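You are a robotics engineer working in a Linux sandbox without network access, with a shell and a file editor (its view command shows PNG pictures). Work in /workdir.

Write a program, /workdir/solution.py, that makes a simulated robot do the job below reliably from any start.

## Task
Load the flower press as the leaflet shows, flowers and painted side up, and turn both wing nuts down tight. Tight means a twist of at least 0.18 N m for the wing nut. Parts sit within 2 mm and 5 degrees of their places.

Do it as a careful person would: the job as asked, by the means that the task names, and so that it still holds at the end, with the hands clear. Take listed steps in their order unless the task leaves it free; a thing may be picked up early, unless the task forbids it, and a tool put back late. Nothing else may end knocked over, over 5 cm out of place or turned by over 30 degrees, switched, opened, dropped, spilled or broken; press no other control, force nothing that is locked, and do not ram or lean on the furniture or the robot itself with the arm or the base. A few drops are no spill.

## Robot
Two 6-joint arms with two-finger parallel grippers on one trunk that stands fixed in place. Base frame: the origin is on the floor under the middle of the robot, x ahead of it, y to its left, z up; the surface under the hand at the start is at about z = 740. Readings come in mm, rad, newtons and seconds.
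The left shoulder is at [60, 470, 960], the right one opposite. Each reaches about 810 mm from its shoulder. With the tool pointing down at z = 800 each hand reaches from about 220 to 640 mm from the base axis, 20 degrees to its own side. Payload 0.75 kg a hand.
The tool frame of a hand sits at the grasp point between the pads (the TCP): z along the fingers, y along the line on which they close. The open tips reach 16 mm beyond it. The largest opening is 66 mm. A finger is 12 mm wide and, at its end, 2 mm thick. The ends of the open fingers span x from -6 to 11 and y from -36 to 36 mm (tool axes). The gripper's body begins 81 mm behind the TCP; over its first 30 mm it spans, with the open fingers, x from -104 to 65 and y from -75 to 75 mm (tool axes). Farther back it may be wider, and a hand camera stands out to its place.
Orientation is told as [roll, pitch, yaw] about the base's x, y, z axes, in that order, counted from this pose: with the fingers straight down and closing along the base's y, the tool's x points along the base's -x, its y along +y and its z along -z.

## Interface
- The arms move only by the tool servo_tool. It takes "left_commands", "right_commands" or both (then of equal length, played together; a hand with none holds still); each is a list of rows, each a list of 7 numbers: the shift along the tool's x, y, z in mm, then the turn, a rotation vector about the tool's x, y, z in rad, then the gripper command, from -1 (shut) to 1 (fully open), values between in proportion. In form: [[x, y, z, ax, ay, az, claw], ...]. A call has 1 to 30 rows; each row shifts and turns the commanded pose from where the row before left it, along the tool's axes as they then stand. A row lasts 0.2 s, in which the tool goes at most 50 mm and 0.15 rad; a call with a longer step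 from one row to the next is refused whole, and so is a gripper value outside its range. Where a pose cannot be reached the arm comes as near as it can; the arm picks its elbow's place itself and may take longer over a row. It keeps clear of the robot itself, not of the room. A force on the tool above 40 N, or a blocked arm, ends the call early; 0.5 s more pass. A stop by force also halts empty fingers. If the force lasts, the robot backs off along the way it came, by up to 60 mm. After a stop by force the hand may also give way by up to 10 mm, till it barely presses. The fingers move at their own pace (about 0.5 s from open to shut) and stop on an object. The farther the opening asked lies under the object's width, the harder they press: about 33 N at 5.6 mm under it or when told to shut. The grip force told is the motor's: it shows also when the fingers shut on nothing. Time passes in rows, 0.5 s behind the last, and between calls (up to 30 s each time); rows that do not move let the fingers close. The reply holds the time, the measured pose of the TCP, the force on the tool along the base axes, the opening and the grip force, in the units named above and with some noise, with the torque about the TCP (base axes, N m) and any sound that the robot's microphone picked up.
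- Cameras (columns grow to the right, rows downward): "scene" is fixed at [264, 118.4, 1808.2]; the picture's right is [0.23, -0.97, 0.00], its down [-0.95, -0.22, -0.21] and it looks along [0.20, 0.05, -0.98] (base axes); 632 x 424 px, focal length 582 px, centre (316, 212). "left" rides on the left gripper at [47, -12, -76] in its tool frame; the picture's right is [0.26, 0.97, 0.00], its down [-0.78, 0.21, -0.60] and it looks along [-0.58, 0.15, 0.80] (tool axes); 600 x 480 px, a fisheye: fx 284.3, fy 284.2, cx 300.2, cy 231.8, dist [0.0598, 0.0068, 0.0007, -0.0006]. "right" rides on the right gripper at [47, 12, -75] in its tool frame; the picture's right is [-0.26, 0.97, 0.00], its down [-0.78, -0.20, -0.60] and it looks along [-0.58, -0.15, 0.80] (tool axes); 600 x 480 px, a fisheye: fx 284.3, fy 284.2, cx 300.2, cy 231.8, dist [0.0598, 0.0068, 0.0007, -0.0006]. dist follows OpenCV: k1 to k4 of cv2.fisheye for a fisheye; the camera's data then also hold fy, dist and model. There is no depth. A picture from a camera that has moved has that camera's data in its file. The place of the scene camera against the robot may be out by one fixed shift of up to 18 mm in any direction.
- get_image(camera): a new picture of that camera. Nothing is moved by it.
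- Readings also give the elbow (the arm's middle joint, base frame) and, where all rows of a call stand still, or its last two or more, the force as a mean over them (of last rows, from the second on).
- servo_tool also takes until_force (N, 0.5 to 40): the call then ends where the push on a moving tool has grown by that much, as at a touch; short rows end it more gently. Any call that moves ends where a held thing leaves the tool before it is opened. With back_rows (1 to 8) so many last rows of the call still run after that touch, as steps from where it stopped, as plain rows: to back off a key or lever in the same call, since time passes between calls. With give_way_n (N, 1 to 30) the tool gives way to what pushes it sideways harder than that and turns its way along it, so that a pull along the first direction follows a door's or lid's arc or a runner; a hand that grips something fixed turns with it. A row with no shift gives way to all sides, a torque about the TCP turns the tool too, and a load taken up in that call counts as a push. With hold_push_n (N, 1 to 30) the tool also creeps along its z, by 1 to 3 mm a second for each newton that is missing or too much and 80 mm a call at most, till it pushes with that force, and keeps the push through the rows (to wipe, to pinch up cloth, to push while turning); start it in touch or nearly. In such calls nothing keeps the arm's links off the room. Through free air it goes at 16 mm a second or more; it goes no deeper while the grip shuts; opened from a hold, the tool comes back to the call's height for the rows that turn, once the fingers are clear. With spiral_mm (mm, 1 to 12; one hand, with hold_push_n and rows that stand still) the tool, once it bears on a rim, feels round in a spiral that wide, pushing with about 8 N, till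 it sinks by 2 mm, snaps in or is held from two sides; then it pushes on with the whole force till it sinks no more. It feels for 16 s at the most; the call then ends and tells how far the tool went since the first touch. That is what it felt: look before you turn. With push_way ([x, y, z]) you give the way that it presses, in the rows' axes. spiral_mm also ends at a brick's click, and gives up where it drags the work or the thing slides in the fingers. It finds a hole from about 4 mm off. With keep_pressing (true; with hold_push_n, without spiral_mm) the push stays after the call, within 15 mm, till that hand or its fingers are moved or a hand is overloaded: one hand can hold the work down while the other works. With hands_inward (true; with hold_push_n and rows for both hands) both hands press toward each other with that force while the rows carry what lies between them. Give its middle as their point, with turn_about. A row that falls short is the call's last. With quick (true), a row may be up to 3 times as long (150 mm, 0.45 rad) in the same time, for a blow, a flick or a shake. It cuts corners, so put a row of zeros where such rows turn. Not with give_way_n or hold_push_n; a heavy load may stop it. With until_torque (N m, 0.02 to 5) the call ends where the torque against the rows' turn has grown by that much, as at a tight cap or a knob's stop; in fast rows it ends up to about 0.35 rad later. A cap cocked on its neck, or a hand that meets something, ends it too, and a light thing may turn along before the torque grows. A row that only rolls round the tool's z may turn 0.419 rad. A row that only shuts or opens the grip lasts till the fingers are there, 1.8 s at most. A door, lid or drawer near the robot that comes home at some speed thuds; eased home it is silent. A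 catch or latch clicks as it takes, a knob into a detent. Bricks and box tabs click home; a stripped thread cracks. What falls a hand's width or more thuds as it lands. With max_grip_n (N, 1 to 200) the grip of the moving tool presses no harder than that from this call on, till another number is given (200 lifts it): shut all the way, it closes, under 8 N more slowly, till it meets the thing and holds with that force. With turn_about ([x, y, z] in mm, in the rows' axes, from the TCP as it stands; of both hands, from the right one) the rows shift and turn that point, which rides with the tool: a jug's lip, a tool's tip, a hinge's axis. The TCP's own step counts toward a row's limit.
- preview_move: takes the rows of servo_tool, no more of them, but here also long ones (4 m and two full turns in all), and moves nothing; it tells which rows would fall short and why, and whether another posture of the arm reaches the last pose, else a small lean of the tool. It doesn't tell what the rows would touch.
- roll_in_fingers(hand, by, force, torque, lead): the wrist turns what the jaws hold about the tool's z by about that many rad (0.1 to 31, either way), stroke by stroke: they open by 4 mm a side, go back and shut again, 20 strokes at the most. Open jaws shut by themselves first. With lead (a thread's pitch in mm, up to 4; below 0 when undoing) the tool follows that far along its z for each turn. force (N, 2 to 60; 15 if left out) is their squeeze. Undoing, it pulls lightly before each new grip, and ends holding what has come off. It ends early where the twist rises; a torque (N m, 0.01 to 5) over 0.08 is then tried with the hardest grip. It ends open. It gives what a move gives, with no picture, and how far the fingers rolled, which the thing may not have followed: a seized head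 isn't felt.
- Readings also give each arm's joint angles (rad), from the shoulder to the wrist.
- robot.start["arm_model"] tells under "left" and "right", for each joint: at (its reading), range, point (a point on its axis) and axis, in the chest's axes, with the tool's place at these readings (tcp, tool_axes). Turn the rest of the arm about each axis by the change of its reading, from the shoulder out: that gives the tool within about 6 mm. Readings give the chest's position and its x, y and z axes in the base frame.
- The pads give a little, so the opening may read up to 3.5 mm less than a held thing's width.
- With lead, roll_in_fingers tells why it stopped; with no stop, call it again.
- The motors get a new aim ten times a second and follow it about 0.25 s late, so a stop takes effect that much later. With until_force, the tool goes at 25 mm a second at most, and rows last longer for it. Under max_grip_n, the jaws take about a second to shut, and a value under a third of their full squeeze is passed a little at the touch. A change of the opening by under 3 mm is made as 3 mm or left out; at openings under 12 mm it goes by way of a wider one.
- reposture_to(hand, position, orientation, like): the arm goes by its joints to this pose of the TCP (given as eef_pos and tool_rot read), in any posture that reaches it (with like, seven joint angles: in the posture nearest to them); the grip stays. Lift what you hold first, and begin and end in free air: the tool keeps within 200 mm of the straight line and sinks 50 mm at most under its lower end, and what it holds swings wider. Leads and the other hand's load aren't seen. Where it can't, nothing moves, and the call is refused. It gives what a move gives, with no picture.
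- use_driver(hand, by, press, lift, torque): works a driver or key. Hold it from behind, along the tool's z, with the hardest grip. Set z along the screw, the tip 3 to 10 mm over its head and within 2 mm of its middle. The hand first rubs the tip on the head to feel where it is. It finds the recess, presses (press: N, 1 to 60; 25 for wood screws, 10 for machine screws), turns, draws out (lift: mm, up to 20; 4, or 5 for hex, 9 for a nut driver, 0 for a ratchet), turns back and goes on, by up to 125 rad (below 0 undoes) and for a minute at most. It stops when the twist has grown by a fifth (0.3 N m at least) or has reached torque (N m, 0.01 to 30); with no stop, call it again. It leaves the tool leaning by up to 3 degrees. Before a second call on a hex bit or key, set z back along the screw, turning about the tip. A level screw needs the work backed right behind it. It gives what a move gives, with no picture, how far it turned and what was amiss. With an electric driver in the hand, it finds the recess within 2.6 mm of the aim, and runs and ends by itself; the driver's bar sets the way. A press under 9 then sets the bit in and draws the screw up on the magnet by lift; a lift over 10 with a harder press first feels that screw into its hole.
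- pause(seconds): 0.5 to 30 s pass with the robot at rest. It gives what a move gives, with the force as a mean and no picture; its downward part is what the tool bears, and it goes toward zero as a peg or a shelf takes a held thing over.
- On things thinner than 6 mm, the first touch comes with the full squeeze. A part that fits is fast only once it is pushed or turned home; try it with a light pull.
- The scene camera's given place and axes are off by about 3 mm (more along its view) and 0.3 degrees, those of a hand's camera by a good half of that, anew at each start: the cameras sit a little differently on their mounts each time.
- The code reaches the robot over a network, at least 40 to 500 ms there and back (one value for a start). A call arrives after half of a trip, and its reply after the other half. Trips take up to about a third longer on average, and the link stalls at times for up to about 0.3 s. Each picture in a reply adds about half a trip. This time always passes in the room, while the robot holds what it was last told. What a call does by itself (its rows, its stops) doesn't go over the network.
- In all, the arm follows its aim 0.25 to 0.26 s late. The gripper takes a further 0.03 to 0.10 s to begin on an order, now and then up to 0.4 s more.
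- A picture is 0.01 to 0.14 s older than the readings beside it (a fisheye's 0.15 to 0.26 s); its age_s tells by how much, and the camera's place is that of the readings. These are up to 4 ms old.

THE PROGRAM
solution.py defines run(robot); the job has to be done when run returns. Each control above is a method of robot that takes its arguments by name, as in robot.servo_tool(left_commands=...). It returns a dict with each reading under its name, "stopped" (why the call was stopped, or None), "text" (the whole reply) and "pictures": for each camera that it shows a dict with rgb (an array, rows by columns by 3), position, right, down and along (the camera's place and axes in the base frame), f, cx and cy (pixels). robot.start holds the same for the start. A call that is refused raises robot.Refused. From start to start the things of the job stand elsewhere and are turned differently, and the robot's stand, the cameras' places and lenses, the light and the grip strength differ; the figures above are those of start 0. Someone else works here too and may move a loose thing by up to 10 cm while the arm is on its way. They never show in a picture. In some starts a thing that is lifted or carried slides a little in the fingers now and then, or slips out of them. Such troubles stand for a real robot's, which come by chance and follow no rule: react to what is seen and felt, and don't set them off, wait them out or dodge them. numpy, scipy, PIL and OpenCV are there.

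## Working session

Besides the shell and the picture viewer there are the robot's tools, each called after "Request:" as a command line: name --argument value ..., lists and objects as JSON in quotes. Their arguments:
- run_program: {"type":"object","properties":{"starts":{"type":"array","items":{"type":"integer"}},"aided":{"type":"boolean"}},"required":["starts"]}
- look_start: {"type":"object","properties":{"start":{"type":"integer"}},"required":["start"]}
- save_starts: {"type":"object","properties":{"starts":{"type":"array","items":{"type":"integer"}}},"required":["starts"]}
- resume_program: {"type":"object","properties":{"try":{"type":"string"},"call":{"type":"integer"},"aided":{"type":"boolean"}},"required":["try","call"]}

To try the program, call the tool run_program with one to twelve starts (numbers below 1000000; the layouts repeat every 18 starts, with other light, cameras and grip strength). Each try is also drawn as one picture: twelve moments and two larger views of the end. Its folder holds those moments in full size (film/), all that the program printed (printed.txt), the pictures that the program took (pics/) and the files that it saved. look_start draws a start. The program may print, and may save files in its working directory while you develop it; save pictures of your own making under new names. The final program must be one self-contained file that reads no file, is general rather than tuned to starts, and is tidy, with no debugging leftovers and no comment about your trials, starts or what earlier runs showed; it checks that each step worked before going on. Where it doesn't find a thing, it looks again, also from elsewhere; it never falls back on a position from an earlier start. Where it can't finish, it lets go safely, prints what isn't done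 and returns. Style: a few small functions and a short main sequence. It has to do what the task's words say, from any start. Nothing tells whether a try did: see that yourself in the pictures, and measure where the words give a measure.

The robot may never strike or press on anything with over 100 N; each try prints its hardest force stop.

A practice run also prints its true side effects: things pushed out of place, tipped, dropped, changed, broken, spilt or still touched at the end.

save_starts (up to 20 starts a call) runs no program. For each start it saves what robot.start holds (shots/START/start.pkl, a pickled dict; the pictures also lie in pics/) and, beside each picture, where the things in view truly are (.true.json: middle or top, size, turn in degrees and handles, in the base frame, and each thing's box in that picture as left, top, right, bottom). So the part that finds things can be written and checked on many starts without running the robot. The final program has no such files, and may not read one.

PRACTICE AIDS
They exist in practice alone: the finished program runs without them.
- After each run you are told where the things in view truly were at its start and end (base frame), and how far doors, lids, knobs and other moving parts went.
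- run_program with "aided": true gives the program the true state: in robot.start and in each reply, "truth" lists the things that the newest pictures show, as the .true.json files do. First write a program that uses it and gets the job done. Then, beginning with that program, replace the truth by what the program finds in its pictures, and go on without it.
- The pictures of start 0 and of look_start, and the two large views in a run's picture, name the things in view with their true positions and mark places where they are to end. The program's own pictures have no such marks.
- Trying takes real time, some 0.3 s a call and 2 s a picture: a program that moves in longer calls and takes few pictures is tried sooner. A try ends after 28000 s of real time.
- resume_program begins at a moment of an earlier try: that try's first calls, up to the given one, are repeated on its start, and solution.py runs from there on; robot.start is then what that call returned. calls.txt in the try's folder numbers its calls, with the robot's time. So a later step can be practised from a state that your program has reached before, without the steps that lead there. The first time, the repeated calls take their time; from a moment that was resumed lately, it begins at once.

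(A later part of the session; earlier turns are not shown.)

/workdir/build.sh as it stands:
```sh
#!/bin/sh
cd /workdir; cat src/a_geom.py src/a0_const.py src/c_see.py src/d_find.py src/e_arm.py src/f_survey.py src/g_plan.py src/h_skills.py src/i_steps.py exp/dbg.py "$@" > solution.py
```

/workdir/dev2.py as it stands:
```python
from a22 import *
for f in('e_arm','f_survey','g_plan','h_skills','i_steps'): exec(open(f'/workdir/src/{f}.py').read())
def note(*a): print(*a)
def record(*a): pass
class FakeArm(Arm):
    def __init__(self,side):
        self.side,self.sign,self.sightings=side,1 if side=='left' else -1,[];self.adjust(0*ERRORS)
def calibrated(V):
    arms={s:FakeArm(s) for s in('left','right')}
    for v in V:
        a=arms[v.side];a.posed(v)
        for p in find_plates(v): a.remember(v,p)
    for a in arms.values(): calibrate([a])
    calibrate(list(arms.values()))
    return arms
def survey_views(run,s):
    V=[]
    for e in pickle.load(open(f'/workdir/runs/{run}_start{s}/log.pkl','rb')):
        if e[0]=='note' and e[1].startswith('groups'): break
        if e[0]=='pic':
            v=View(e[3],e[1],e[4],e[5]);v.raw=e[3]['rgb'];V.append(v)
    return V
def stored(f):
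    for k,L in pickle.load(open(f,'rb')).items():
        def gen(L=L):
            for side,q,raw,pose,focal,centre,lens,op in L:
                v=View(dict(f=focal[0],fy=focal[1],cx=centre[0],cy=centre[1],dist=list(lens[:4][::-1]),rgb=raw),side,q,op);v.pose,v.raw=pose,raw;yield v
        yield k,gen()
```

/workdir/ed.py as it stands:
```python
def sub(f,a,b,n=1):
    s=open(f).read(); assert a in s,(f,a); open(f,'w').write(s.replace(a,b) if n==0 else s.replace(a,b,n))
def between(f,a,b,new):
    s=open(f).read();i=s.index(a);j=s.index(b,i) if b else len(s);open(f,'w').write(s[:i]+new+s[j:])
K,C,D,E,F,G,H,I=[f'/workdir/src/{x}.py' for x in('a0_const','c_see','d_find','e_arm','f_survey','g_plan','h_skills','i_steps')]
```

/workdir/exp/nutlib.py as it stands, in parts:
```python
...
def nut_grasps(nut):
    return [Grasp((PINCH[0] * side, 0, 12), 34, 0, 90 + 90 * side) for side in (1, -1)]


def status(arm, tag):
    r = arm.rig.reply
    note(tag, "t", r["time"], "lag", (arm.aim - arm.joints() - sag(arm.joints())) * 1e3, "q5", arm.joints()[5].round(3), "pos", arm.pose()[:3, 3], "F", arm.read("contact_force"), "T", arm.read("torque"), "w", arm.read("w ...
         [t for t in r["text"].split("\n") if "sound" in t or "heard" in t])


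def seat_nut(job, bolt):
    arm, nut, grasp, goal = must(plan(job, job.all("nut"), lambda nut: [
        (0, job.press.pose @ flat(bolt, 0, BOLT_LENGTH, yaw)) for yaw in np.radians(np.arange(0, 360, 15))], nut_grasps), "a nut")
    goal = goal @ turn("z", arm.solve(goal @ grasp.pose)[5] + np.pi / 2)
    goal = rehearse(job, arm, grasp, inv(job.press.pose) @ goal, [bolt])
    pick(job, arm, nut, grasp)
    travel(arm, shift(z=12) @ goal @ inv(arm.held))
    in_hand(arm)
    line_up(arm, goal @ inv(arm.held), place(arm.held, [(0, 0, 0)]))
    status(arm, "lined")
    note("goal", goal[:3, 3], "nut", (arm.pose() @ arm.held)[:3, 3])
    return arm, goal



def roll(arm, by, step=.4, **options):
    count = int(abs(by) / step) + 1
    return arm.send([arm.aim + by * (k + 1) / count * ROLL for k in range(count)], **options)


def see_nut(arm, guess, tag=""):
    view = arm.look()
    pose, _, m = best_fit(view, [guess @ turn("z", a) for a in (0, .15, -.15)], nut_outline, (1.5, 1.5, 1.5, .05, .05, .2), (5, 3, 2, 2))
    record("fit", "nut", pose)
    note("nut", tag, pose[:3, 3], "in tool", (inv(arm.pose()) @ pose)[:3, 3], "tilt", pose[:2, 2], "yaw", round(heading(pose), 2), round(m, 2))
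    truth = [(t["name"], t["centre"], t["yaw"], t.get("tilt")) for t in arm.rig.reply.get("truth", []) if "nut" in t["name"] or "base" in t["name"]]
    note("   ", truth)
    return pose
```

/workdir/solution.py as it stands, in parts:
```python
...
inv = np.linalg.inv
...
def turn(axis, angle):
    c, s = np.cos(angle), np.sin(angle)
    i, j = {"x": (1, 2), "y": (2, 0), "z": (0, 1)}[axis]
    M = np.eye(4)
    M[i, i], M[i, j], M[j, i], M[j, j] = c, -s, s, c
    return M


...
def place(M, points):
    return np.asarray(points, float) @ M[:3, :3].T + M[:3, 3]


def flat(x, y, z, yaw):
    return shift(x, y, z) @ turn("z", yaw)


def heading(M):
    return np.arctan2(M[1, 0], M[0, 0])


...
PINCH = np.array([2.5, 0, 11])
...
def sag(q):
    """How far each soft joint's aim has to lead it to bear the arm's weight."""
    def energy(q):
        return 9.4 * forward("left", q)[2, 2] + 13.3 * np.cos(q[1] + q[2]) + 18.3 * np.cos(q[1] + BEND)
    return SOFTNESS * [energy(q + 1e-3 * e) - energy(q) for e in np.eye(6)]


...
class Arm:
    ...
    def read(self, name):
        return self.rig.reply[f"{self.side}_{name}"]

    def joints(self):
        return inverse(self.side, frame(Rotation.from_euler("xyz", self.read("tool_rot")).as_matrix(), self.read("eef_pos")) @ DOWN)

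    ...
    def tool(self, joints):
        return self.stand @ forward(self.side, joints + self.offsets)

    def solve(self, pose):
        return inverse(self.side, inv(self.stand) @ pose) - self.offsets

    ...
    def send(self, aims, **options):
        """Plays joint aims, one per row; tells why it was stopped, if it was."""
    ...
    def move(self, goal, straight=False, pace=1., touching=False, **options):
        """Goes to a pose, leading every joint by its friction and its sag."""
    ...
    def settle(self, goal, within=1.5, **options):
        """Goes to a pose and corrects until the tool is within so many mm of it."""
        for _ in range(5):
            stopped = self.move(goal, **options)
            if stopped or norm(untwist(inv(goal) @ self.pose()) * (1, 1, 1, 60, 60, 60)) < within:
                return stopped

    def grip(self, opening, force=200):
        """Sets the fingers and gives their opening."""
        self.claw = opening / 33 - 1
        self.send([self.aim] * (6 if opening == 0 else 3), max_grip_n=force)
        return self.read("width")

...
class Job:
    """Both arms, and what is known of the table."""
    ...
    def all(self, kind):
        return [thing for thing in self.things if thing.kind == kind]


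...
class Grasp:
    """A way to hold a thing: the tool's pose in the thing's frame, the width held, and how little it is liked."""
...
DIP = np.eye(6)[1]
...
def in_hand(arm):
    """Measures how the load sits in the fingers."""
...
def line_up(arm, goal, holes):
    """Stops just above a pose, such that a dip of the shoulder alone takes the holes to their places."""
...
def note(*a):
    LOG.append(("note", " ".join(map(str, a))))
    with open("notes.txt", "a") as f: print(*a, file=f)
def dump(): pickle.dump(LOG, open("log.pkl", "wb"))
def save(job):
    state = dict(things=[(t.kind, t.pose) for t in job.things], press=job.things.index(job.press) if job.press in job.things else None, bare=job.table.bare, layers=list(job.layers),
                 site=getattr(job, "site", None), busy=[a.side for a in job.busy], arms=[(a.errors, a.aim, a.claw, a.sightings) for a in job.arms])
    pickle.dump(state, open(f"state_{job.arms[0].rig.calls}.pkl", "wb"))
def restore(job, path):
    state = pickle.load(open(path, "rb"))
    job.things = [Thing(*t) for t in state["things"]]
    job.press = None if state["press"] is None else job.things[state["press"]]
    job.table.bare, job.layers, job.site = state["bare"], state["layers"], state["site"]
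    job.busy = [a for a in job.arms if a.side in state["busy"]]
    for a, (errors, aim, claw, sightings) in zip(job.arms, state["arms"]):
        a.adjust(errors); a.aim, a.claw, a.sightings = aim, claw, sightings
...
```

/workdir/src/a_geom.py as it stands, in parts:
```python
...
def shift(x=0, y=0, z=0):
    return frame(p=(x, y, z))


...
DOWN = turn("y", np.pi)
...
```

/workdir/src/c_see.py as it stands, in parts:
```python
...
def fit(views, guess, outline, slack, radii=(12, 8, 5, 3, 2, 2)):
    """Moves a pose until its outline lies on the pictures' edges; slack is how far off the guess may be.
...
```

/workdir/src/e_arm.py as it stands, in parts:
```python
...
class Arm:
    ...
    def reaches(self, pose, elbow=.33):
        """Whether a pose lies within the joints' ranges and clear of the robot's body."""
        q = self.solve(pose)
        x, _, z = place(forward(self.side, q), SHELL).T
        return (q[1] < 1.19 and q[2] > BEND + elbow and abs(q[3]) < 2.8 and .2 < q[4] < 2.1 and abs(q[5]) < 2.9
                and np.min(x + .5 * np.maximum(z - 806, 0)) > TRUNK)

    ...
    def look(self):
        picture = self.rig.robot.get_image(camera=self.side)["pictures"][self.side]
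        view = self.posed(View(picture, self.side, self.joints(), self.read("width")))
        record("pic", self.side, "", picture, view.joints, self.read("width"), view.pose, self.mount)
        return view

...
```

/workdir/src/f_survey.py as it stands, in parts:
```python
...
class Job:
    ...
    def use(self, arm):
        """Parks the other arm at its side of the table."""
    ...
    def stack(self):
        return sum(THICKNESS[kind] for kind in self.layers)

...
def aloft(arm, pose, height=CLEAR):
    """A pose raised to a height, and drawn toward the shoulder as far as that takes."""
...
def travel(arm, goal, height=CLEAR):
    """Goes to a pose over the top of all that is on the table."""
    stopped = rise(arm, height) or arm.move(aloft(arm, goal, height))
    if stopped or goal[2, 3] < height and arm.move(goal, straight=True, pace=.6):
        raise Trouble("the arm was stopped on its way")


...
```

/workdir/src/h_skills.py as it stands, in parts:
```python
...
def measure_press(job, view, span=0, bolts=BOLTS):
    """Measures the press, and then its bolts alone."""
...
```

```bash
cd /workdir && ls start0/pics runs/018_start8 runs/018_start8/film; cat runs/018_start8/printed.txt | tail -30; python - <<'E'
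import json
print(json.dumps(json.load(open('/workdir/shots/8/pics/000_scene.true.json')))[:3000])
E
```

```text
runs/018_start8:
calls.txt
film
film.png
log.pkl
notes.txt
pics
printed.txt
solution.py

runs/018_start8/film:
00_765s.png
01_765s.png
02_807s.png
03_807s.png
04_850s.png
05_850s.png
06_896s.png
07_896s.png
08_944s.png
09_944s.png
10_989s.png
11_989s.png

start0/pics:
000_left.json
000_left.png
000_right.json
000_right.png
000_scene.json
000_scene.png
{"time_s": 0.0, "things": [{"name": "press base", "centre": [551.0, -50.0, 771.0], "size": [170.0, 54.0, 62.0], "yaw": -19.0, "tilt": 0, "foot_top_z": [740.0, 802.0], "box": [255, 178, 334, 246]}, {"name": "cardboard pad", "centre": [539.0, 163.0, 756.0], "size": [170.0, 54.0, 4.0], "yaw": -17.0, "tilt": 0, "foot_top_z": [754.0, 758.0], "box": [173, 135, 246, 195]}, {"name": "daisy blotter", "centre": [506.0, -292.0, 755.0], "size": [170.0, 54.0, 3.0], "yaw": -14.0, "tilt": 0, "foot_top_z": [754.0, 757.0], "box": [400, 248, 425, 287]}, {"name": "cardboard pad", "centre": [488.0, -375.0, 756.0], "size": [170.0, 54.0, 4.0], "yaw": -15.0, "tilt": 0, "foot_top_z": [754.0, 758.0], "box": [398, 276, 459, 353]}, {"name": "violet blotter", "centre": [621.0, 405.0, 755.0], "size": [170.0, 54.0, 3.0], "yaw": -17.0, "tilt": 0, "foot_top_z": [754.0, 757.0], "box": [104, 63, 179, 120]}, {"name": "cardboard pad", "centre": [566.0, 244.0, 756.0], "size": [170.0, 54.0, 4.0], "yaw": -18.0, "tilt": 0, "foot_top_z": [754.0, 758.0], "box": [159, 111, 223, 170]}, {"name": "fern blotter", "centre": [524.0, -209.0, 755.0], "size": [170.0, 54.0, 3.0], "yaw": -13.0, "tilt": 0, "foot_top_z": [754.0, 757.0], "box": [316, 221, 386, 296]}, {"name": "cardboard pad", "centre": [594.0, 324.0, 756.0], "size": [170.0, 54.0, 4.0], "yaw": -20.0, "tilt":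 0, "foot_top_z": [754.0, 758.0], "box": [124, 87, 201, 143]}, {"name": "painted board", "centre": [557.0, -536.0, 746.0], "size": [170.0, 54.0, 12.0], "yaw": -90.0, "tilt": 0, "foot_top_z": [740.0, 752.0], "box": [463, 295, 556, 364]}, {"name": "washer", "centre": [370.0, 47.0, 755.0], "size": [18.0, 18.0, 2.0], "yaw": -114.0, "tilt": 0, "foot_top_z": [754.0, 756.0], "box": [202, 253, 211, 262]}, {"name": "washer", "centre": [396.0, -44.0, 755.0], "size": [18.0, 18.0, 2.0], "yaw": -99.0, "tilt": 0, "foot_top_z": [754.0, 756.0], "box": [247, 265, 256, 274]}, {"name": "wing nut", "centre": [352.0, 212.0, 747.0], "size": [34.0, 14.0, 18.0], "yaw": 122.0, "tilt": 90, "foot_top_z": [740.0, 754.0], "box": [130, 223, 146, 232]}, {"name": "wing nut", "centre": [299.0, 102.0, 747.0], "size": [34.0, 14.0, 18.0], "yaw": 69.0, "tilt": 90, "foot_top_z": [740.0, 754.0], "box": [158, 266, 172, 281]}, {"name": "drying rest", "centre": [497.0, -333.0, 747.0], "size": [330.0, 106.0, 14.0], "yaw": -102.0, "tilt": 0, "foot_top_z": [740.0, 754.0], "box": [345, 229, 486, 381]}, {"name": "washer rest", "centre": [379.0, 67.0, 747.0], "size": [78.0, 40.0, 14.0], "yaw": -114.0, "tilt": 0, "foot_top_z": [740.0, 754.0], "box": [184, 231, 220, 272]}, {"name": "washer rest", "centre": [393.0, -65.0, 747.0], "size": [78.0, 40.0, 14.0], "yaw": -99.0, "tilt": 0, "foot_top_z": [740.0, 754.0], "box": [239, 259, 281, 298]}]}
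```

View /workdir/start0/pics/000_scene.png

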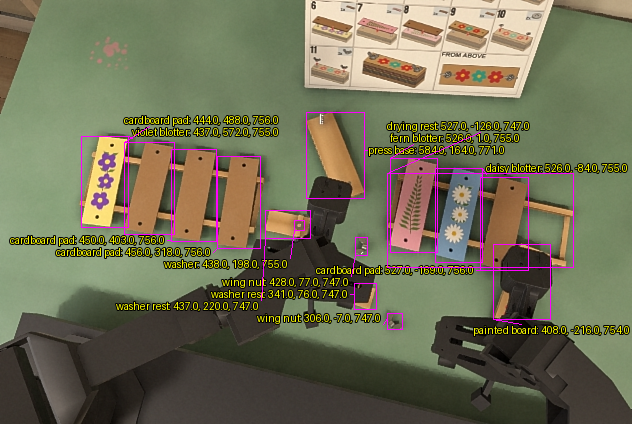

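```bash
cd /workdir
python - <<'E'
from ed import *
f='/workdir/exp/nutlib.py'
between(f,'def status','def seat_nut','''def status(arm, tag):
    r = arm.rig.reply
    lag = (arm.aim - arm.joints() - sag(arm.joints())) * 1e3
    note(tag, "c", arm.rig.calls, "t", r["time"], "lag1,5", lag[[1, 5]].round(), "q5", arm.joints()[5].round(3), "pos", arm.pose()[:3, 3].round(1), "F", arm.read("contact_force"), "Tz", arm.read("torque")[2], "w", arm.read("width"),
         r["stopped"] or "", [t for t in r["text"].split("\\n") if "sound" in t or "heard" in t] or "")


''')
between(f,'    note("nut", tag','    return pose','''    truth = [(t["centre"], t["yaw"]) for t in arm.rig.reply.get("truth", []) if "nut" in t["name"] and t["centre"][2] > 780 or "base" in t["name"]]
    note("  nut", tag, pose[:3, 3].round(1), "in tool", (inv(arm.pose()) @ pose)[:3, 3].round(1), "yaw", round(heading(pose), 2), round(m, 2), truth)
''')
sub(f,'(1.5, 1.5, 1.5, .05, .05, .2)','(1.5, 1.5, .5, .01, .01, .2)')
E
cat > exp/e14.py <<'E'


def body(robot):
    job = Job(robot)
    restore(job, "/workdir/runs/017_start8/state_103.pkl")
    side, held, goal = pickle.load(open("/workdir/runs/017_start8/nut.pkl", "rb"))
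    arm = job.arms[side == "right"]
    arm.load, arm.held, arm.grasp = job.all("nut")[0], held, nut_grasps(None)[0]
    in_hand(arm)
    line_up(arm, goal @ inv(arm.held), place(arm.held, [(0, 0, 0)]))
    q = arm.joints()
    q[1] = arm.solve(goal @ inv(arm.held))[1] + .015
    arm.move(arm.tool(q), pace=.04, touching=True)
    status(arm, "dipped")
    for stroke in range(18):
        arm.send([arm.joints() + sag(arm.joints()) + .025 * DIP] * 3)
        for k in range(4):
            stopped = roll(arm, np.pi / 4, .14, until_torque=.15)
            lag = arm.aim[5] - arm.joints()[5]
            if k == 3 or stopped or lag > .015:
                status(arm, f"rolled {stroke} {k}")
            if stopped or lag > .025:
                note(arm.rig.reply["text"][:600])
                see_nut(arm, arm.pose() @ arm.held)
                save(job)
                pickle.dump((side, arm.held), open("nut.pkl", "wb"))
                return
        pose = arm.pose() @ arm.held
        pose = flat(*pose[:3, 3], heading(pose))
        arm.send([arm.joints() + sag(arm.joints())] * 2)
        arm.grip(48, 200)
        roll(arm, -np.pi)
        pose = see_nut(arm, pose @ turn("z", np.pi))
        goal = flat(*pose[:3, 3], heading(pose)) @ Grasp((PINCH[0], 0, 12), 34, 0, 180).pose
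        goal = min((goal, goal @ turn("z", np.pi)), key=lambda M: abs(arm.solve(M)[5] + np.pi / 2))
        arm.settle(goal, 1, pace=.3)
        arm.grip(0, 25)
        arm.held = inv(arm.pose()) @ pose
        note("  held", arm.held[:3, 3].round(1), arm.read("width"))
E
./build.sh exp/nutlib.py exp/e14.py && python -c "
import solution as s,numpy as np
for g in s.nut_grasps(None): print(np.round(np.linalg.inv(g.pose),2))"
```

```text
[[ 1. -0. -0.  0.]
 [-0. -1. -0.  0.]
 [-0.  0. -1. 23.]
 [ 0.  0.  0.  1.]]
[[-1. -0. -0.  0.]
 [ 0.  1.  0.  0.]
 [ 0. -0. -1. 23.]
 [ 0.  0.  0.  1.]]
```

Request:
resume_program --try "017_start8" --call 512 --aided true

```text
start 8: the program ran to its end; ended at 1196 s after 153 calls; force stops 0; side effects: press nut2 is still touched; picture: runs/019_start8/film.png
truly, at the start (base frame, mm): press base middle [551.0, -50.0, 771.0], turned -19.0 degrees; cardboard pad middle [539.0, 163.0, 756.0], turned -17.0 degrees; daisy blotter middle [506.0, -292.0, 755.0], turned -14.0 degrees; cardboard pad middle [488.0, -375.0, 756.0], turned -15.0 degrees; violet blotter middle [621.0, 405.0, 755.0], turned -17.0 degrees; cardboard pad middle [566.0, 244.0, 756.0], turned -18.0 degrees; fern blotter middle [524.0, -209.0, 755.0], turned -13.0 degrees; cardboard pad middle [594.0, 324.0, 756.0], turned -20.0 degrees; painted board middle [557.0, -536.0, 746.0], turned -90.0 degrees; washer middle [370.0, 47.0, 755.0], turned -114.0 degrees; washer middle [396.0, -44.0, 755.0], turned -99.0 degrees; wing nut middle [352.0, 212.0, 747.0], turned 122.0 degrees; wing nut middle [299.0, 102.0, 747.0], turned 69.0 degrees; drying rest middle [497.0, -333.0, 747.0], turned -102.0 degrees; washer rest middle [379.0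, 67.0, 747.0], turned -114.0 degrees; washer rest middle [393.0, -65.0, 747.0], turned -99.0 degrees
truly, at the end (base frame, mm): press base middle [311.0, -20.0, 771.0], turned 49.0 degrees; cardboard pad middle [310.0, -19.0, 777.0], turned -131.0 degrees; daisy blotter middle [310.0, -19.0, 759.0], turned 49.0 degrees; cardboard pad middle [310.0, -21.0, 770.0], turned 49.0 degrees; violet blotter middle [311.0, -20.0, 766.0], turned -131.0 degrees; cardboard pad middle [311.0, -19.0, 763.0], turned -131.0 degrees; fern blotter middle [311.0, -20.0, 773.0], turned 48.0 degrees; cardboard pad middle [311.0, -20.0, 756.0], turned -131.0 degrees; painted board middle [310.0, -20.0, 785.0], turned 49.0 degrees; washer middle [356.0, 32.0, 792.0], turned 143.0 degrees; washer middle [265.0, -73.0, 792.0], turned -40.0 degrees; wing nut middle [340.0, 208.0, 749.0], turned 136.0 degrees; wing nut middle [265.0, -73.0, 801.0], turned -39.0 degrees; washer rest middle [393.0, -65.0, 747.0], turned -99.0 degrees; washer rest middle [413.0, 50.0, 747.0], turned -81.0 degrees; drying rest middle [497.0, -333.0, 747.0], turned -103.0 degrees
```

```bash
cd /workdir && cut -c1-220 runs/019_start8/notes.txt | head -90
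```

```text
in hand nut [-0.17  0.01 -0.   -2.3   8.76 -0.8 ] 0.73 32.7 [ 0.7  -0.18 22.81]
lined up 8 [-0.42 -0.11] [5.08]
dipped c 11 t 957.3 lag1,5 [9. 3.] q5 -1.566 pos [266.9 -69.6 823.8] F [-4.1, -7.3, 0.6] Tz 0.04 w 32.7  
rolled 0 3 c 16 t 967.2 lag1,5 [17.  2.] q5 1.574 pos [267.3 -70.5 820.8] F [-0.9, -4.1, 7.1] Tz 0.05 w 32.7  
  nut  [266.6 -70.2 798. ] in tool [-0.9 -0.5 23.2] yaw -0.41 0.72 [([271.0, -1.0, 771.0], 88.0), ([269.0, -71.0, 807.0], -118.0)]
  held [-0.4  0.4 22.4] 32.7
rolled 1 3 c 29 t 989.3 lag1,5 [22.  6.] q5 1.481 pos [267.4 -70.2 819.9] F [-2.0, -4.3, 6.3] Tz 0.14 w 32.7  
  nut  [266.9 -69.6 797.6] in tool [-1.1 -1.  22.5] yaw -0.4 0.75 [([272.0, 0.0, 771.0], 89.0), ([270.0, -70.0, 807.0], 63.0)]
  held [-0.7 -0.1 22.5] 32.7
rolled 2 3 c 40 t 1008.4 lag1,5 [22. 12.] q5 1.471 pos [266.8 -69.5 819.6] F [-4.3, -7.9, 4.2] Tz 0.1 w 32.7  
  nut  [266.7 -70.2 797.1] in tool [-0.3 -0.  22.9] yaw -0.39 0.75 [([271.0, -1.0, 771.0], 88.0), ([269.0, -71.0, 806.0], -117.0)]
  held [-0.3  0.5 22.7] 32.7
rolled 3 3 c 51 t 1026.7 lag1,5 [23.  2.] q5 1.471 pos [266.3 -69.7 819.1] F [-0.9, -0.6, 6.9] Tz -0.01 w 32.7  
  nut  [266.8 -69.5 796.4] in tool [-0.1 -0.9 22.9] yaw -0.46 0.75 [([272.0, 0.0, 771.0], 88.0), ([269.0, -70.0, 806.0], 63.0)]
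  held [ 0.6  0.1 23.1] 32.7
rolled 4 3 c 62 t 1044.9 lag1,5 [23. 10.] q5 1.53 pos [267.2 -69.8 818.8] F [-0.2, -2.1, 6.9] Tz 0.04 w 32.7  
  nut  [266.5 -69.9 795.7] in tool [-0.6  0.3 23.2] yaw -0.4 0.73 [([273.0, -1.0, 771.0], 87.0), ([269.0, -71.0, 805.0], -116.0)]
  held [-0.2  0.1 23.1] 32.7
rolled 5 1 c 71 t 1059.2 lag1,5 [25. 16.] q5 -0.116 pos [266.  -70.2 818.4] F [-0.9, -0.2, 8.3] Tz 0.09 w 32.7  
rolled 5 3 c 73 t 1063.2 lag1,5 [23. 12.] q5 1.459 pos [265.7 -69.8 818.1] F [-2.8, -5.0, 7.5] Tz 0.12 w 32.7  
  nut  [266.  -70.1 795. ] in tool [ 0.1  0.1 23.1] yaw -0.38 0.72 [([273.0, -1.0, 771.0], 87.0), ([269.0, -71.0, 805.0], 64.0)]
  held [-0.1 -0.1 23.4] 32.7
rolled 6 3 c 85 t 1082.9 lag1,5 [22. 12.] q5 1.449 pos [266.1 -70.  817.9] F [-0.9, -3.8, 6.8] Tz 0.08 w 32.7  
  nut  [265.6 -70.2 794.6] in tool [ 0.3 -0.4 23.4] yaw -0.37 0.75 [([273.0, -1.0, 771.0], 87.0), ([269.0, -71.0, 804.0], -115.0)]
  held [-0.1  0.2 22.6] 32.7
rolled 7 1 c 95 t 1098.5 lag1,5 [24. 16.] q5 -0.138 pos [265.9 -69.9 816.9] F [-1.4, -3.0, 5.2] Tz 0.11 w 32.7  
rolled 7 3 c 97 t 1102.1 lag1,5 [23.  4.] q5 1.446 pos [266.3 -70.7 816.5] F [1.7, 1.1, 9.5] Tz -0.01 w 32.7  
  nut  [265.5 -70.6 794.1] in tool [-0.6 -0.1 22.5] yaw -0.35 0.73 [([274.0, -1.0, 771.0], 86.0), ([268.0, -71.0, 804.0], 66.0)]
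  held [ 0.1  0.1 22.5] 32.5
rolled 8 0 c 105 t 1114.6 lag1,5 [24. 16.] q5 -0.944 pos [265.5 -70.5 816.4] F [-2.0, -2.9, 5.7] Tz 0.1 w 32.6  
rolled 8 3 c 108 t 1120.0 lag1,5 [22.  8.] q5 1.421 pos [266.  -70.9 816.1] F [1.4, 1.4, 10.1] Tz 0.03 w 32.6  
  nut  [265.4 -70.8 793.7] in tool [-0.6 -0.6 22.7] yaw -0.37 0.75 [([275.0, -2.0, 771.0], 85.0), ([268.0, -71.0, 803.0], -114.0)]
  held [ 0.1 -0.  22.4] 32.7
rolled 9 3 c 119 t 1137.7 lag1,5 [24.  9.] q5 1.434 pos [265.3 -71.1 815.4] F [-0.9, -2.9, 3.1] Tz 0.1 w 32.7  
  nut  [265.  -70.8 793.2] in tool [-0.9 -0.6 22.6] yaw -0.36 0.71 [([275.0, -2.0, 771.0], 84.0), ([268.0, -72.0, 803.0], 66.0)]
  held [-0.3 -0.5 22.6] 32.7
rolled 10 3 c 130 t 1156.1 lag1,5 [25.  7.] q5 1.434 pos [264.8 -71.6 815.1] F [-2.1, -6.5, 5.2] Tz 0.12 w 32.7  
  nut  [264.5 -71.4 792.8] in tool [-0.3 -0.5 22.6] yaw -0.35 0.72 [([275.0, -3.0, 771.0], 84.0), ([268.0, -72.0, 802.0], -114.0)]
  held [ 0.3 -0.2 22.9] 32.7
rolled 11 3 c 141 t 1175.6 lag1,5 [22.  5.] q5 1.431 pos [264.9 -72.5 814.8] F [0.8, -2.3, 8.2] Tz 0.0 w 32.7  
  nut  [264.  -72.1 792. ] in tool [-0.8 -0.4 23.2] yaw -0.4 0.7 [([277.0, -4.0, 771.0], 82.0), ([267.0, -73.0, 802.0], 67.0)]
  held [ 0.6 -0.1 23.2] 32.7
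stopped right stopped in row 4 (right hand): the held thing left the tool; the commanded pose is now the measured one []
rolled 12 3 c 152 t 1195.4 lag1,5 [23.  0.] q5 1.183 pos [264.4 -72.6 813.3] F [-0.9, -3.0, -1.3] Tz -0.08 w 12.7 stopped in row 4 (right hand): the held thing left the tool; the commanded pose is now the measured one 
time: 1195.4
left_eef_pos: [330.4, 466.6, 981.8]
left_tool_rot: [-0.037, -0.018, -0.021]
left_contact_force: [-0.8, -0.4, 0.3]
left_torque: [-0.04, 0.02, 0.0]
left_width: 30.3
left_grip_force: 0.2
left_joint angles: [-0.014, -0.264, 0.0, 2.117, 0.038, 1.274, -0.047]
left_elbow: [39.0, 469.9, 1264.9]
right_eef_pos: [265.3, -67.9, 814.4]
right_tool_rot: [0.018, -0.005, -0.087]
right_contact_force: [-0.9, -3.0, -1.3]
right_torque: [0.38, -0.08, -0.08]
right_width: 12.7
right_grip_force: 22.7
right_joint angles: [1.098, 0.532, 0.0, 1.658, 0.003, 0.934, 1.182]
right_elbow: [152.8, -289.0, 1188.1]
r
  nut  [262.8 -73.6 790.1] in tool [ 1.4 -1.  23.2] yaw 3.03 0.43 [([311.0, -20.0, 771.0], 49.0), ([265.0, -73.0, 801.0], -39.0)]
```

```bash
cd /workdir
sed -n 625,640p runs/019_start8/calls.txt | cut -c1-150
```

```text
625 1126.4 s servo_tool
626 1128.6 s servo_tool
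627 1129.7 s servo_tool
628 1131.9 s servo_tool
629 1133.7 s servo_tool
630 1135.9 s servo_tool
631 1137.7 s servo_tool
632 1138.7 s servo_tool
633 1140.0 s servo_tool
634 1142.2 s servo_tool
635 1142.3 s get_image
636 1144.0 s servo_tool
637 1146.2 s servo_tool
638 1147.4 s servo_tool
639 1149.6 s servo_tool
640 1151.7 s servo_tool
```

View /workdir/runs/019_start8/film.png

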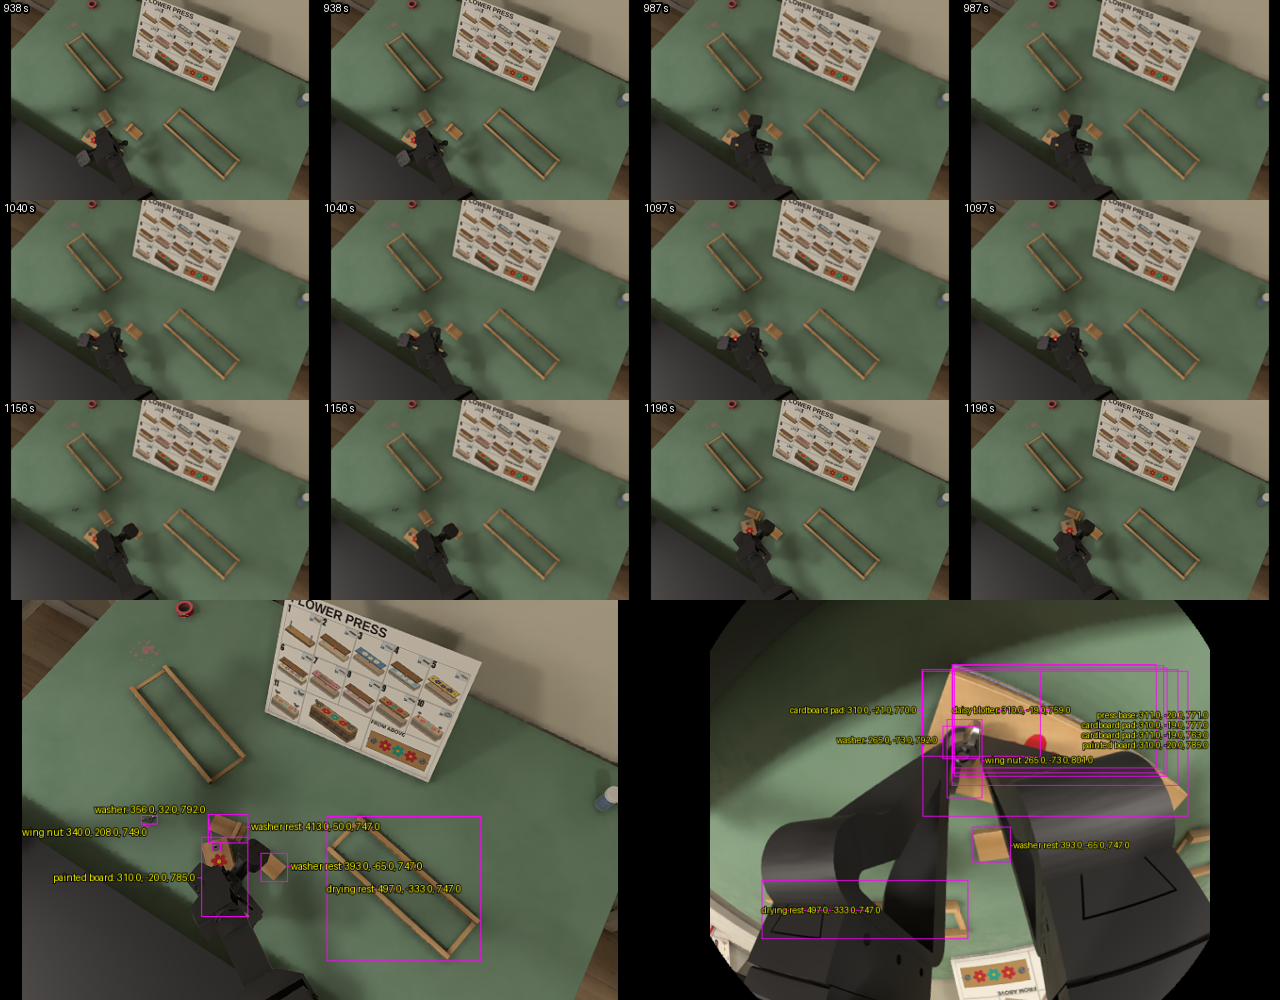

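```bash
cd /workdir && cat > exp/e15.py <<'E'


def body(robot):
    job = Job(robot)
    restore(job, "/workdir/runs/019_start8/state_153.pkl")
    holder, arm = job.arms
    arm.aim, arm.claw = arm.joints() + sag(arm.joints()), 48 / 33 - 1
    job.press.pose = flat(272, -1.5, 754, np.radians(85) + np.pi * (job.press.pose[1, 0] < 0))
    bolt = 70 if job.press.pose[1, 0] < 0 else -70
    end = np.sign(bolt)
    grasp = Grasp((-end * 72, 0, job.stack() - 4), 54, 0, 90 - 90 * end, -48)
    job.use(holder).grip(66)
    note("reach", holder.reaches(job.press.pose @ grasp.pose), holder.solve(job.press.pose @ grasp.pose))
    travel(holder, aloft(holder, job.press.pose @ grasp.pose @ shift(z=-55), 0))
    for back, span, within in ((18, 4, 3), (0, 0, 1.2)):
        measure_press(job, holder.look(), span)
        holder.settle(job.press.pose @ grasp.pose @ shift(z=-back), within, straight=True, pace=.4)
    note("holder", holder.grip(0, 25))
    measure_press(job, holder.look())
    nut = job.press.pose @ shift(bolt, 0, job.stack() + 2)
    goal = flat(*nut[:3, 3] + (0, 0, 20.5), 0) @ DOWN
    goal = goal @ turn("z", -arm.solve(goal)[5] - 2)
    travel(arm, shift(z=25) @ goal)
    pose = max((fit([arm.look()], nut @ turn("z", a), nut_outline, (2, 2, 1, .01, .01, .3), (5, 3, 2, 2)) for a in np.arange(0, np.pi, .4)), key=lambda f: f[2])[0]
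    pose = see_nut(arm, pose)
    goal = flat(*pose[:2, 3], nut[2, 3] + 20.5, heading(pose) + np.pi / 2) @ DOWN
    goal = min((goal, goal @ turn("z", np.pi)), key=lambda M: abs(arm.solve(M)[5] + 1.3))
    arm.settle(goal, 1, straight=True, pace=.4)
    status(arm, "at nut")
    pose = see_nut(arm, pose)
    r = robot.preview_move(right_commands=[[0, 0, 0, 0, 0, .4, arm.claw]] * 10)
    note(r["text"][:500])
    tight = 0
    for stroke in range(5):
        arm.grip(20)
        for k in range(40):
            stopped = roll(arm, .1)
            lag = arm.aim[5] - arm.joints()[5]
            if lag > .018 or stopped or k % 10 == 9:
                status(arm, f"{stroke} {k}")
            if lag > .03 or stopped:
                tight = 1
                break
        if tight:
            break
        arm.grip(48)
        roll(arm, -4)
        pose = see_nut(arm, pose @ turn("z", -np.pi))
    pose = see_nut(arm, pose @ turn("z", -(k * .1 - .8)))
    note([t for t in arm.rig.reply["truth"] if "nut" in t["name"]])
    save(job)
    for k in range(40):
        stopped = roll(arm, .04)
        status(arm, "T")
        if k % 5 == 4:
            pose = see_nut(arm, pose @ turn("z", -.1))
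        if stopped or arm.aim[5] - arm.joints()[5] > .15:
            break
E
./build.sh exp/nutlib.py exp/e15.py
```

```text
(no output)
```

Request:
resume_program --try "019_start8" --call 634 --aided true

```text
start 8: the program ran to its end; ended at 1229 s after 71 calls; force stops 0; side effects: press lid is still touched; press nut2 is still touched; picture: runs/020_start8/film.png
truly, at the start (base frame, mm): press base middle [551.0, -50.0, 771.0], turned -19.0 degrees; cardboard pad middle [539.0, 163.0, 756.0], turned -17.0 degrees; daisy blotter middle [506.0, -292.0, 755.0], turned -14.0 degrees; cardboard pad middle [488.0, -375.0, 756.0], turned -15.0 degrees; violet blotter middle [621.0, 405.0, 755.0], turned -17.0 degrees; cardboard pad middle [566.0, 244.0, 756.0], turned -18.0 degrees; fern blotter middle [524.0, -209.0, 755.0], turned -13.0 degrees; cardboard pad middle [594.0, 324.0, 756.0], turned -20.0 degrees; painted board middle [557.0, -536.0, 746.0], turned -90.0 degrees; washer middle [370.0, 47.0, 755.0], turned -114.0 degrees; washer middle [396.0, -44.0, 755.0], turned -99.0 degrees; wing nut middle [352.0, 212.0, 747.0], turned 122.0 degrees; wing nut middle [299.0, 102.0, 747.0], turned 69.0 degrees; drying rest middle [497.0, -333.0, 747.0], turned -102.0 degrees; washer rest middle [379.0, 67.0, 747.0], turned -114.0 degrees; washer rest middle [393.0, -65.0, 747.0], turned -99.0 degrees
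truly, at the end (base frame, mm): press base middle [276.0, -3.0, 771.0], turned 84.0 degrees; cardboard pad middle [276.0, -3.0, 777.0], turned -96.0 degrees; daisy blotter middle [275.0, -3.0, 760.0], turned 84.0 degrees; cardboard pad middle [276.0, -4.0, 770.0], turned 84.0 degrees; violet blotter middle [277.0, -3.0, 767.0], turned -96.0 degrees; cardboard pad middle [276.0, -2.0, 763.0], turned -96.0 degrees; fern blotter middle [276.0, -3.0, 774.0], turned 84.0 degrees; cardboard pad middle [276.0, -3.0, 756.0], turned -96.0 degrees; painted board middle [276.0, -2.0, 785.0], turned 84.0 degrees; washer middle [283.0, 67.0, 792.0], turned 175.0 degrees; washer middle [269.0, -72.0, 792.0], turned -5.0 degrees; wing nut middle [270.0, -73.0, 802.0], turned -69.0 degrees; washer rest middle [379.0, 67.0, 747.0], turned -114.0 degrees; washer rest middle [393.0, -65.0, 747.0], turned -99.0 degrees; drying rest middle [497.0, -333.0, 747.0], turned -103.0 degrees; drying rest middle [580.0, 284.0, 747.0], turned -109.0 degrees
```

```bash
cd /workdir && cut -c1-260 runs/020_start8/notes.txt | head -90
```

```text
reach True [-0.8   0.49  2.16 -1.82  0.59  2.52]
press [  4.24   0.12   0.34  -1.02  -0.29 -14.4 ] [ 0.01  0.41  0.01 -0.07 -0.09 -5.6 ] 0.69 0.35
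press [-0.04  0.15  0.54 -1.34 -0.72  6.96] [ 0.13  0.53  0.04 -0.09  0.26 -8.67] 0.65 0.32
holder 53.7
press [-0.32  0.14  0.77  0.35 -0.62 -3.72] [ 0.08  0.12  0.03 -0.02 -0.19  1.58] 0.59 0.32
  nut  [265.4 -73.6 792.8] in tool [ 2.1 -3.8 46. ] yaw -0.31 0.34 [([275.0, -2.0, 771.0], 84.0), ([268.0, -72.0, 803.0], 66.0)]
at nut c 31 t 1198.3 lag1,5 [0. 3.] q5 -0.191 pos [265.5 -73.9 813.8] F [-1.6, -4.9, -1.9] Tz 0.07 w 47.7  
  nut  [264.4 -73.9 792.8] in tool [ 0.3  1.1 21. ] yaw -0.4 0.43 [([275.0, -2.0, 771.0], 84.0), ([268.0, -72.0, 803.0], 66.0)]
right hand would fall short: row 9, 10 (row 9: joint 6 at its end (1 is at the shoulder); short by 1.0 mm and 0.332 rad; another posture of the arm reaches the last pose)
0 9 c 43 t 1208.0 lag1,5 [ 1. 12.] q5 0.8 pos [265.7 -73.2 814.9] F [2.8, 5.7, -0.1] Tz 0.11 w 19.9  
0 19 c 53 t 1216.2 lag1,5 [2. 7.] q5 1.805 pos [264.8 -73.1 814.9] F [-0.6, -1.4, -2.5] Tz 0.08 w 20.0  
0 29 c 63 t 1224.0 lag1,5 [3. 7.] q5 2.804 pos [264.5 -72.  815.1] F [-0.4, 2.3, -0.4] Tz -0.02 w 19.9  
0 32 c 66 t 1226.4 lag1,5 [ 2. 57.] q5 3.055 pos [264.7 -71.6 815.2] F [-2.0, -1.6, -0.7] Tz 0.13 w 20.0  
  nut  [265.1 -74.3 792.8] in tool [-2.4  1.5 22.4] yaw -2.95 0.3 [([276.0, -3.0, 771.0], 84.0), ([269.0, -72.0, 802.0], -67.0)]
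[{'name': 'wing nut', 'centre': [340.0, 208.0, 749.0], 'size': [34.0, 14.0, 18.0], 'yaw': 136.0, 'tilt': 0, 'foot_top_z': [740.0, 758.0]}, {'name': 'wing nut', 'centre': [269.0, -72.0, 802.0], 'size': [34.0, 14.0, 18.0], 'yaw': -67.0, 'tilt': 0, 'foot_top_z': 
T c 68 t 1227.3 lag1,5 [ 3. 93.] q5 3.059 pos [265.  -71.7 815.2] F [-1.3, 1.5, -1.4] Tz 0.08 w 20.0  
T c 69 t 1228.1 lag1,5 [  3. 132.] q5 3.06 pos [265.1 -71.8 815.3] F [-0.6, 6.0, -0.9] Tz 0.06 w 20.1  
T c 70 t 1228.9 lag1,5 [  3. 172.] q5 3.06 pos [265.4 -71.9 815.3] F [-4.2, -0.5, -2.2] Tz 0.03 w 20.1  
```

```bash
cd /workdir && python - <<'E'
from ed import *
f='/workdir/exp/e15.py'
between(f,'    r = robot.preview_move','    pose = see_nut(arm, pose @ turn("z", -(k','''    tight = 0
    for stroke in range(6):
        arm.grip(20)
        k = 0
        while arm.aim[5] < 2:
            k += 1
            stopped = roll(arm, .1)
            lag = arm.aim[5] - arm.joints()[5]
            if lag > .018 or stopped or k % 10 == 9:
                status(arm, f"{stroke} {k}")
            if lag > .03 or stopped:
                tight = 1
                break
        if tight:
            break
        arm.grip(48)
        roll(arm, -np.pi - .9)
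        pose = see_nut(arm, flat(*pose[:3, 3], heading(arm.pose())))
''')
sub(f,'pose @ turn("z", -(k * .1 - .8))','flat(*pose[:3, 3], heading(arm.pose()) + .9)')
sub(f,'pose = see_nut(arm, pose @ turn("z", -.1))','pose = see_nut(arm, flat(*pose[:3, 3], heading(arm.pose()) + .9))')
sub(f,'''    note([t for t in arm.rig.reply["truth"] if "nut" in t["name"]])\n''','')
E
./build.sh exp/nutlib.py exp/e15.py
```

```text
(no output)
```

Request:
resume_program --try "019_start8" --call 634 --aided true

```text
start 8: the program ran to its end; ended at 1278 s after 137 calls; force stops 0; side effects: press pad1 is still touched; press lid is still touched; press nut2 is still touched; picture: runs/021_start8/film.png
truly, at the start (base frame, mm): press base middle [551.0, -50.0, 771.0], turned -19.0 degrees; cardboard pad middle [539.0, 163.0, 756.0], turned -17.0 degrees; daisy blotter middle [506.0, -292.0, 755.0], turned -14.0 degrees; cardboard pad middle [488.0, -375.0, 756.0], turned -15.0 degrees; violet blotter middle [621.0, 405.0, 755.0], turned -17.0 degrees; cardboard pad middle [566.0, 244.0, 756.0], turned -18.0 degrees; fern blotter middle [524.0, -209.0, 755.0], turned -13.0 degrees; cardboard pad middle [594.0, 324.0, 756.0], turned -20.0 degrees; painted board middle [557.0, -536.0, 746.0], turned -90.0 degrees; washer middle [370.0, 47.0, 755.0], turned -114.0 degrees; washer middle [396.0, -44.0, 755.0], turned -99.0 degrees; wing nut middle [352.0, 212.0, 747.0], turned 122.0 degrees; wing nut middle [299.0, 102.0, 747.0], turned 69.0 degrees; drying rest middle [497.0, -333.0, 747.0], turned -102.0 degrees; washer rest middle [379.0, 67.0, 747.0], turned -114.0 degrees; washer rest middle [393.0, -65.0, 747.0], turned -99.0 degrees
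truly, at the end (base frame, mm): press base middle [275.0, -4.0, 772.0], turned 83.0 degrees; cardboard pad middle [274.0, -4.0, 778.0], turned -97.0 degrees; daisy blotter middle [274.0, -4.0, 761.0], turned 83.0 degrees; cardboard pad middle [275.0, -5.0, 771.0], turned 83.0 degrees; violet blotter middle [275.0, -4.0, 768.0], turned -97.0 degrees; cardboard pad middle [275.0, -4.0, 764.0], turned -97.0 degrees; fern blotter middle [274.0, -5.0, 775.0], turned 83.0 degrees; cardboard pad middle [275.0, -4.0, 757.0], turned -97.0 degrees; painted board middle [274.0, -4.0, 786.0], turned 83.0 degrees; washer middle [283.0, 65.0, 794.0], turned 177.0 degrees; washer middle [266.0, -74.0, 792.0], turned -11.0 degrees; wing nut middle [340.0, 208.0, 749.0], turned 136.0 degrees; wing nut middle [266.0, -74.0, 802.0], turned -60.0 degrees; washer rest middle [379.0, 67.0, 747.0], turned -114.0 degrees; washer rest middle [393.0, -65.0, 747.0], turned -99.0 degrees; drying rest middle [497.0, -333.0, 747.0], turned -103.0 degrees
```

```bash
cd /workdir && cut -c1-200 runs/021_start8/notes.txt | tail -n +7 | head -90
```

```text
at nut c 26 t 1182.4 lag1,5 [ 2. -1.] q5 -1.848 pos [264.8 -75.9 814. ] F [-1.8, -2.2, -2.7] Tz 0.08 w 47.7  
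  nut  [265.7 -75.5 793.2] in tool [ 0.8 -0.5 20.8] yaw -1.71 0.21 [([275.0, -2.0, 771.0], 84.0), ([268.0, -72.0, 803.0], 66.0)]
0 9 c 37 t 1191.4 lag1,5 [2. 8.] q5 -0.957 pos [266.4 -76.  814.9] F [1.0, -0.5, 0.2] Tz 0.03 w 20.3  
0 19 c 47 t 1199.3 lag1,5 [2. 9.] q5 0.043 pos [265.6 -77.6 813.9] F [1.9, 1.6, 1.0] Tz 0.03 w 20.8  
0 29 c 57 t 1207.7 lag1,5 [2. 3.] q5 1.048 pos [262.9 -75.6 814.5] F [-1.6, -1.4, -0.5] Tz 0.09 w 20.8  
0 39 c 67 t 1216.0 lag1,5 [ 2. 12.] q5 2.039 pos [261.  -72.5 814.8] F [-3.4, 0.0, 0.8] Tz 0.13 w 20.7  
  nut  [265.4 -76.  793.1] in tool [ 0.7  0.9 22. ] yaw -0.09 0.17 [([277.0, -5.0, 771.0], 84.0), ([270.0, -74.0, 802.0], -175.0)]
1 9 c 80 t 1229.0 lag1,5 [ 4. 10.] q5 -1.1 pos [263.5 -73.3 815.5] F [1.0, 5.7, -1.4] Tz 0.15 w 19.9  
1 19 c 90 t 1237.3 lag1,5 [ 3. 10.] q5 -0.1 pos [266.  -74.3 815.5] F [3.3, 6.8, 1.4] Tz 0.09 w 20.0  
1 29 c 100 t 1245.2 lag1,5 [5. 7.] q5 0.903 pos [265.9 -75.2 815.5] F [1.8, 3.0, -0.7] Tz 0.06 w 20.2  
1 38 c 109 t 1252.2 lag1,5 [ 4. 20.] q5 1.79 pos [265.5 -75.7 815.5] F [-0.7, -2.0, -0.3] Tz 0.25 w 20.7  
1 39 c 110 t 1253.0 lag1,5 [ 5. 16.] q5 1.894 pos [265.4 -75.7 815.5] F [-1.6, -5.4, 0.4] Tz 0.22 w 20.7  
1 40 c 111 t 1253.8 lag1,5 [ 5. 22.] q5 1.988 pos [265.2 -75.8 815.4] F [-2.1, -4.4, -0.3] Tz 0.24 w 20.7  
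  nut  [265.9 -75.7 793.1] in tool [ 0.8  0.6 22.4] yaw 0.06 0.21 [([276.0, -4.0, 772.0], 84.0), ([267.0, -74.0, 802.0], -5.0)]
2 9 c 124 t 1266.7 lag1,5 [ 5. 12.] q5 -1.144 pos [264.2 -72.9 816.3] F [1.9, 5.5, -0.3] Tz 0.11 w 20.5  
2 16 c 131 t 1273.1 lag1,5 [ 6. 20.] q5 -0.452 pos [264.3 -73.3 816.3] F [-1.2, -2.0, -0.6] Tz 0.23 w 20.9  
stopped right stopped in row 1 (right hand): the held thing left the tool; the commanded pose is now the measured one []
2 17 c 132 t 1274.3 lag1,5 [23.  0.] q5 -0.335 pos [264.8 -73.8 816.1] F [-1.0, -1.0, -0.8] Tz 0.15 w 20.1 stopped in row 1 (right hand): the held thing left the tool; the commanded pose is now the me
  nut  [264.9 -76.  793. ] in tool [ 2.4 -0.3 23.1] yaw -0.96 0.26 [([275.0, -5.0, 772.0], 83.0), ([266.0, -75.0, 802.0], -51.0)]
T c 134 t 1275.3 lag1,5 [23. 25.] q5 -0.32 pos [264.6 -73.6 816.1] F [0.2, 2.8, 1.4] Tz 0.31 w 20.5  
T c 135 t 1276.0 lag1,5 [23. 22.] q5 -0.278 pos [264.5 -73.5 816.1] F [0.1, 3.0, 1.2] Tz 0.29 w 20.8  
T c 136 t 1276.8 lag1,5 [22. 14.] q5 -0.229 pos [264.4 -73.4 816.1] F [-2.2, -3.9, 0.0] Tz 0.25 w 20.9  
stopped right stopped in row 1 (right hand): the held thing left the tool; the commanded pose is now the measured one []
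T c 137 t 1278.3 lag1,5 [23.  0.] q5 -0.192 pos [264.4 -73.3 816.2] F [-1.8, -4.6, 0.8] Tz -0.01 w 19.4 stopped in row 1 (right hand): the held thing left the tool; the commanded pose is now the measu
```

```bash
cd /workdir && python show.py 020 8 'holder' 0 '[2,3]' 200 150 420 370 3 2 && cp pics/m.png pics/m1.png && python show.py 021 8 'holder' 0 '[0,4]' 0 0 600 480 1.1 2 && python -c "
from PIL import Image
a,b=Image.open('pics/m1.png'),Image.open('pics/m.png');c=Image.new('RGB',(max(a.width,b.width),a.height+b.height));c.paste(a,(0,0));c.paste(b,(0,a.height));c.save('pics/m.png')"
```

```text
(no output)
```

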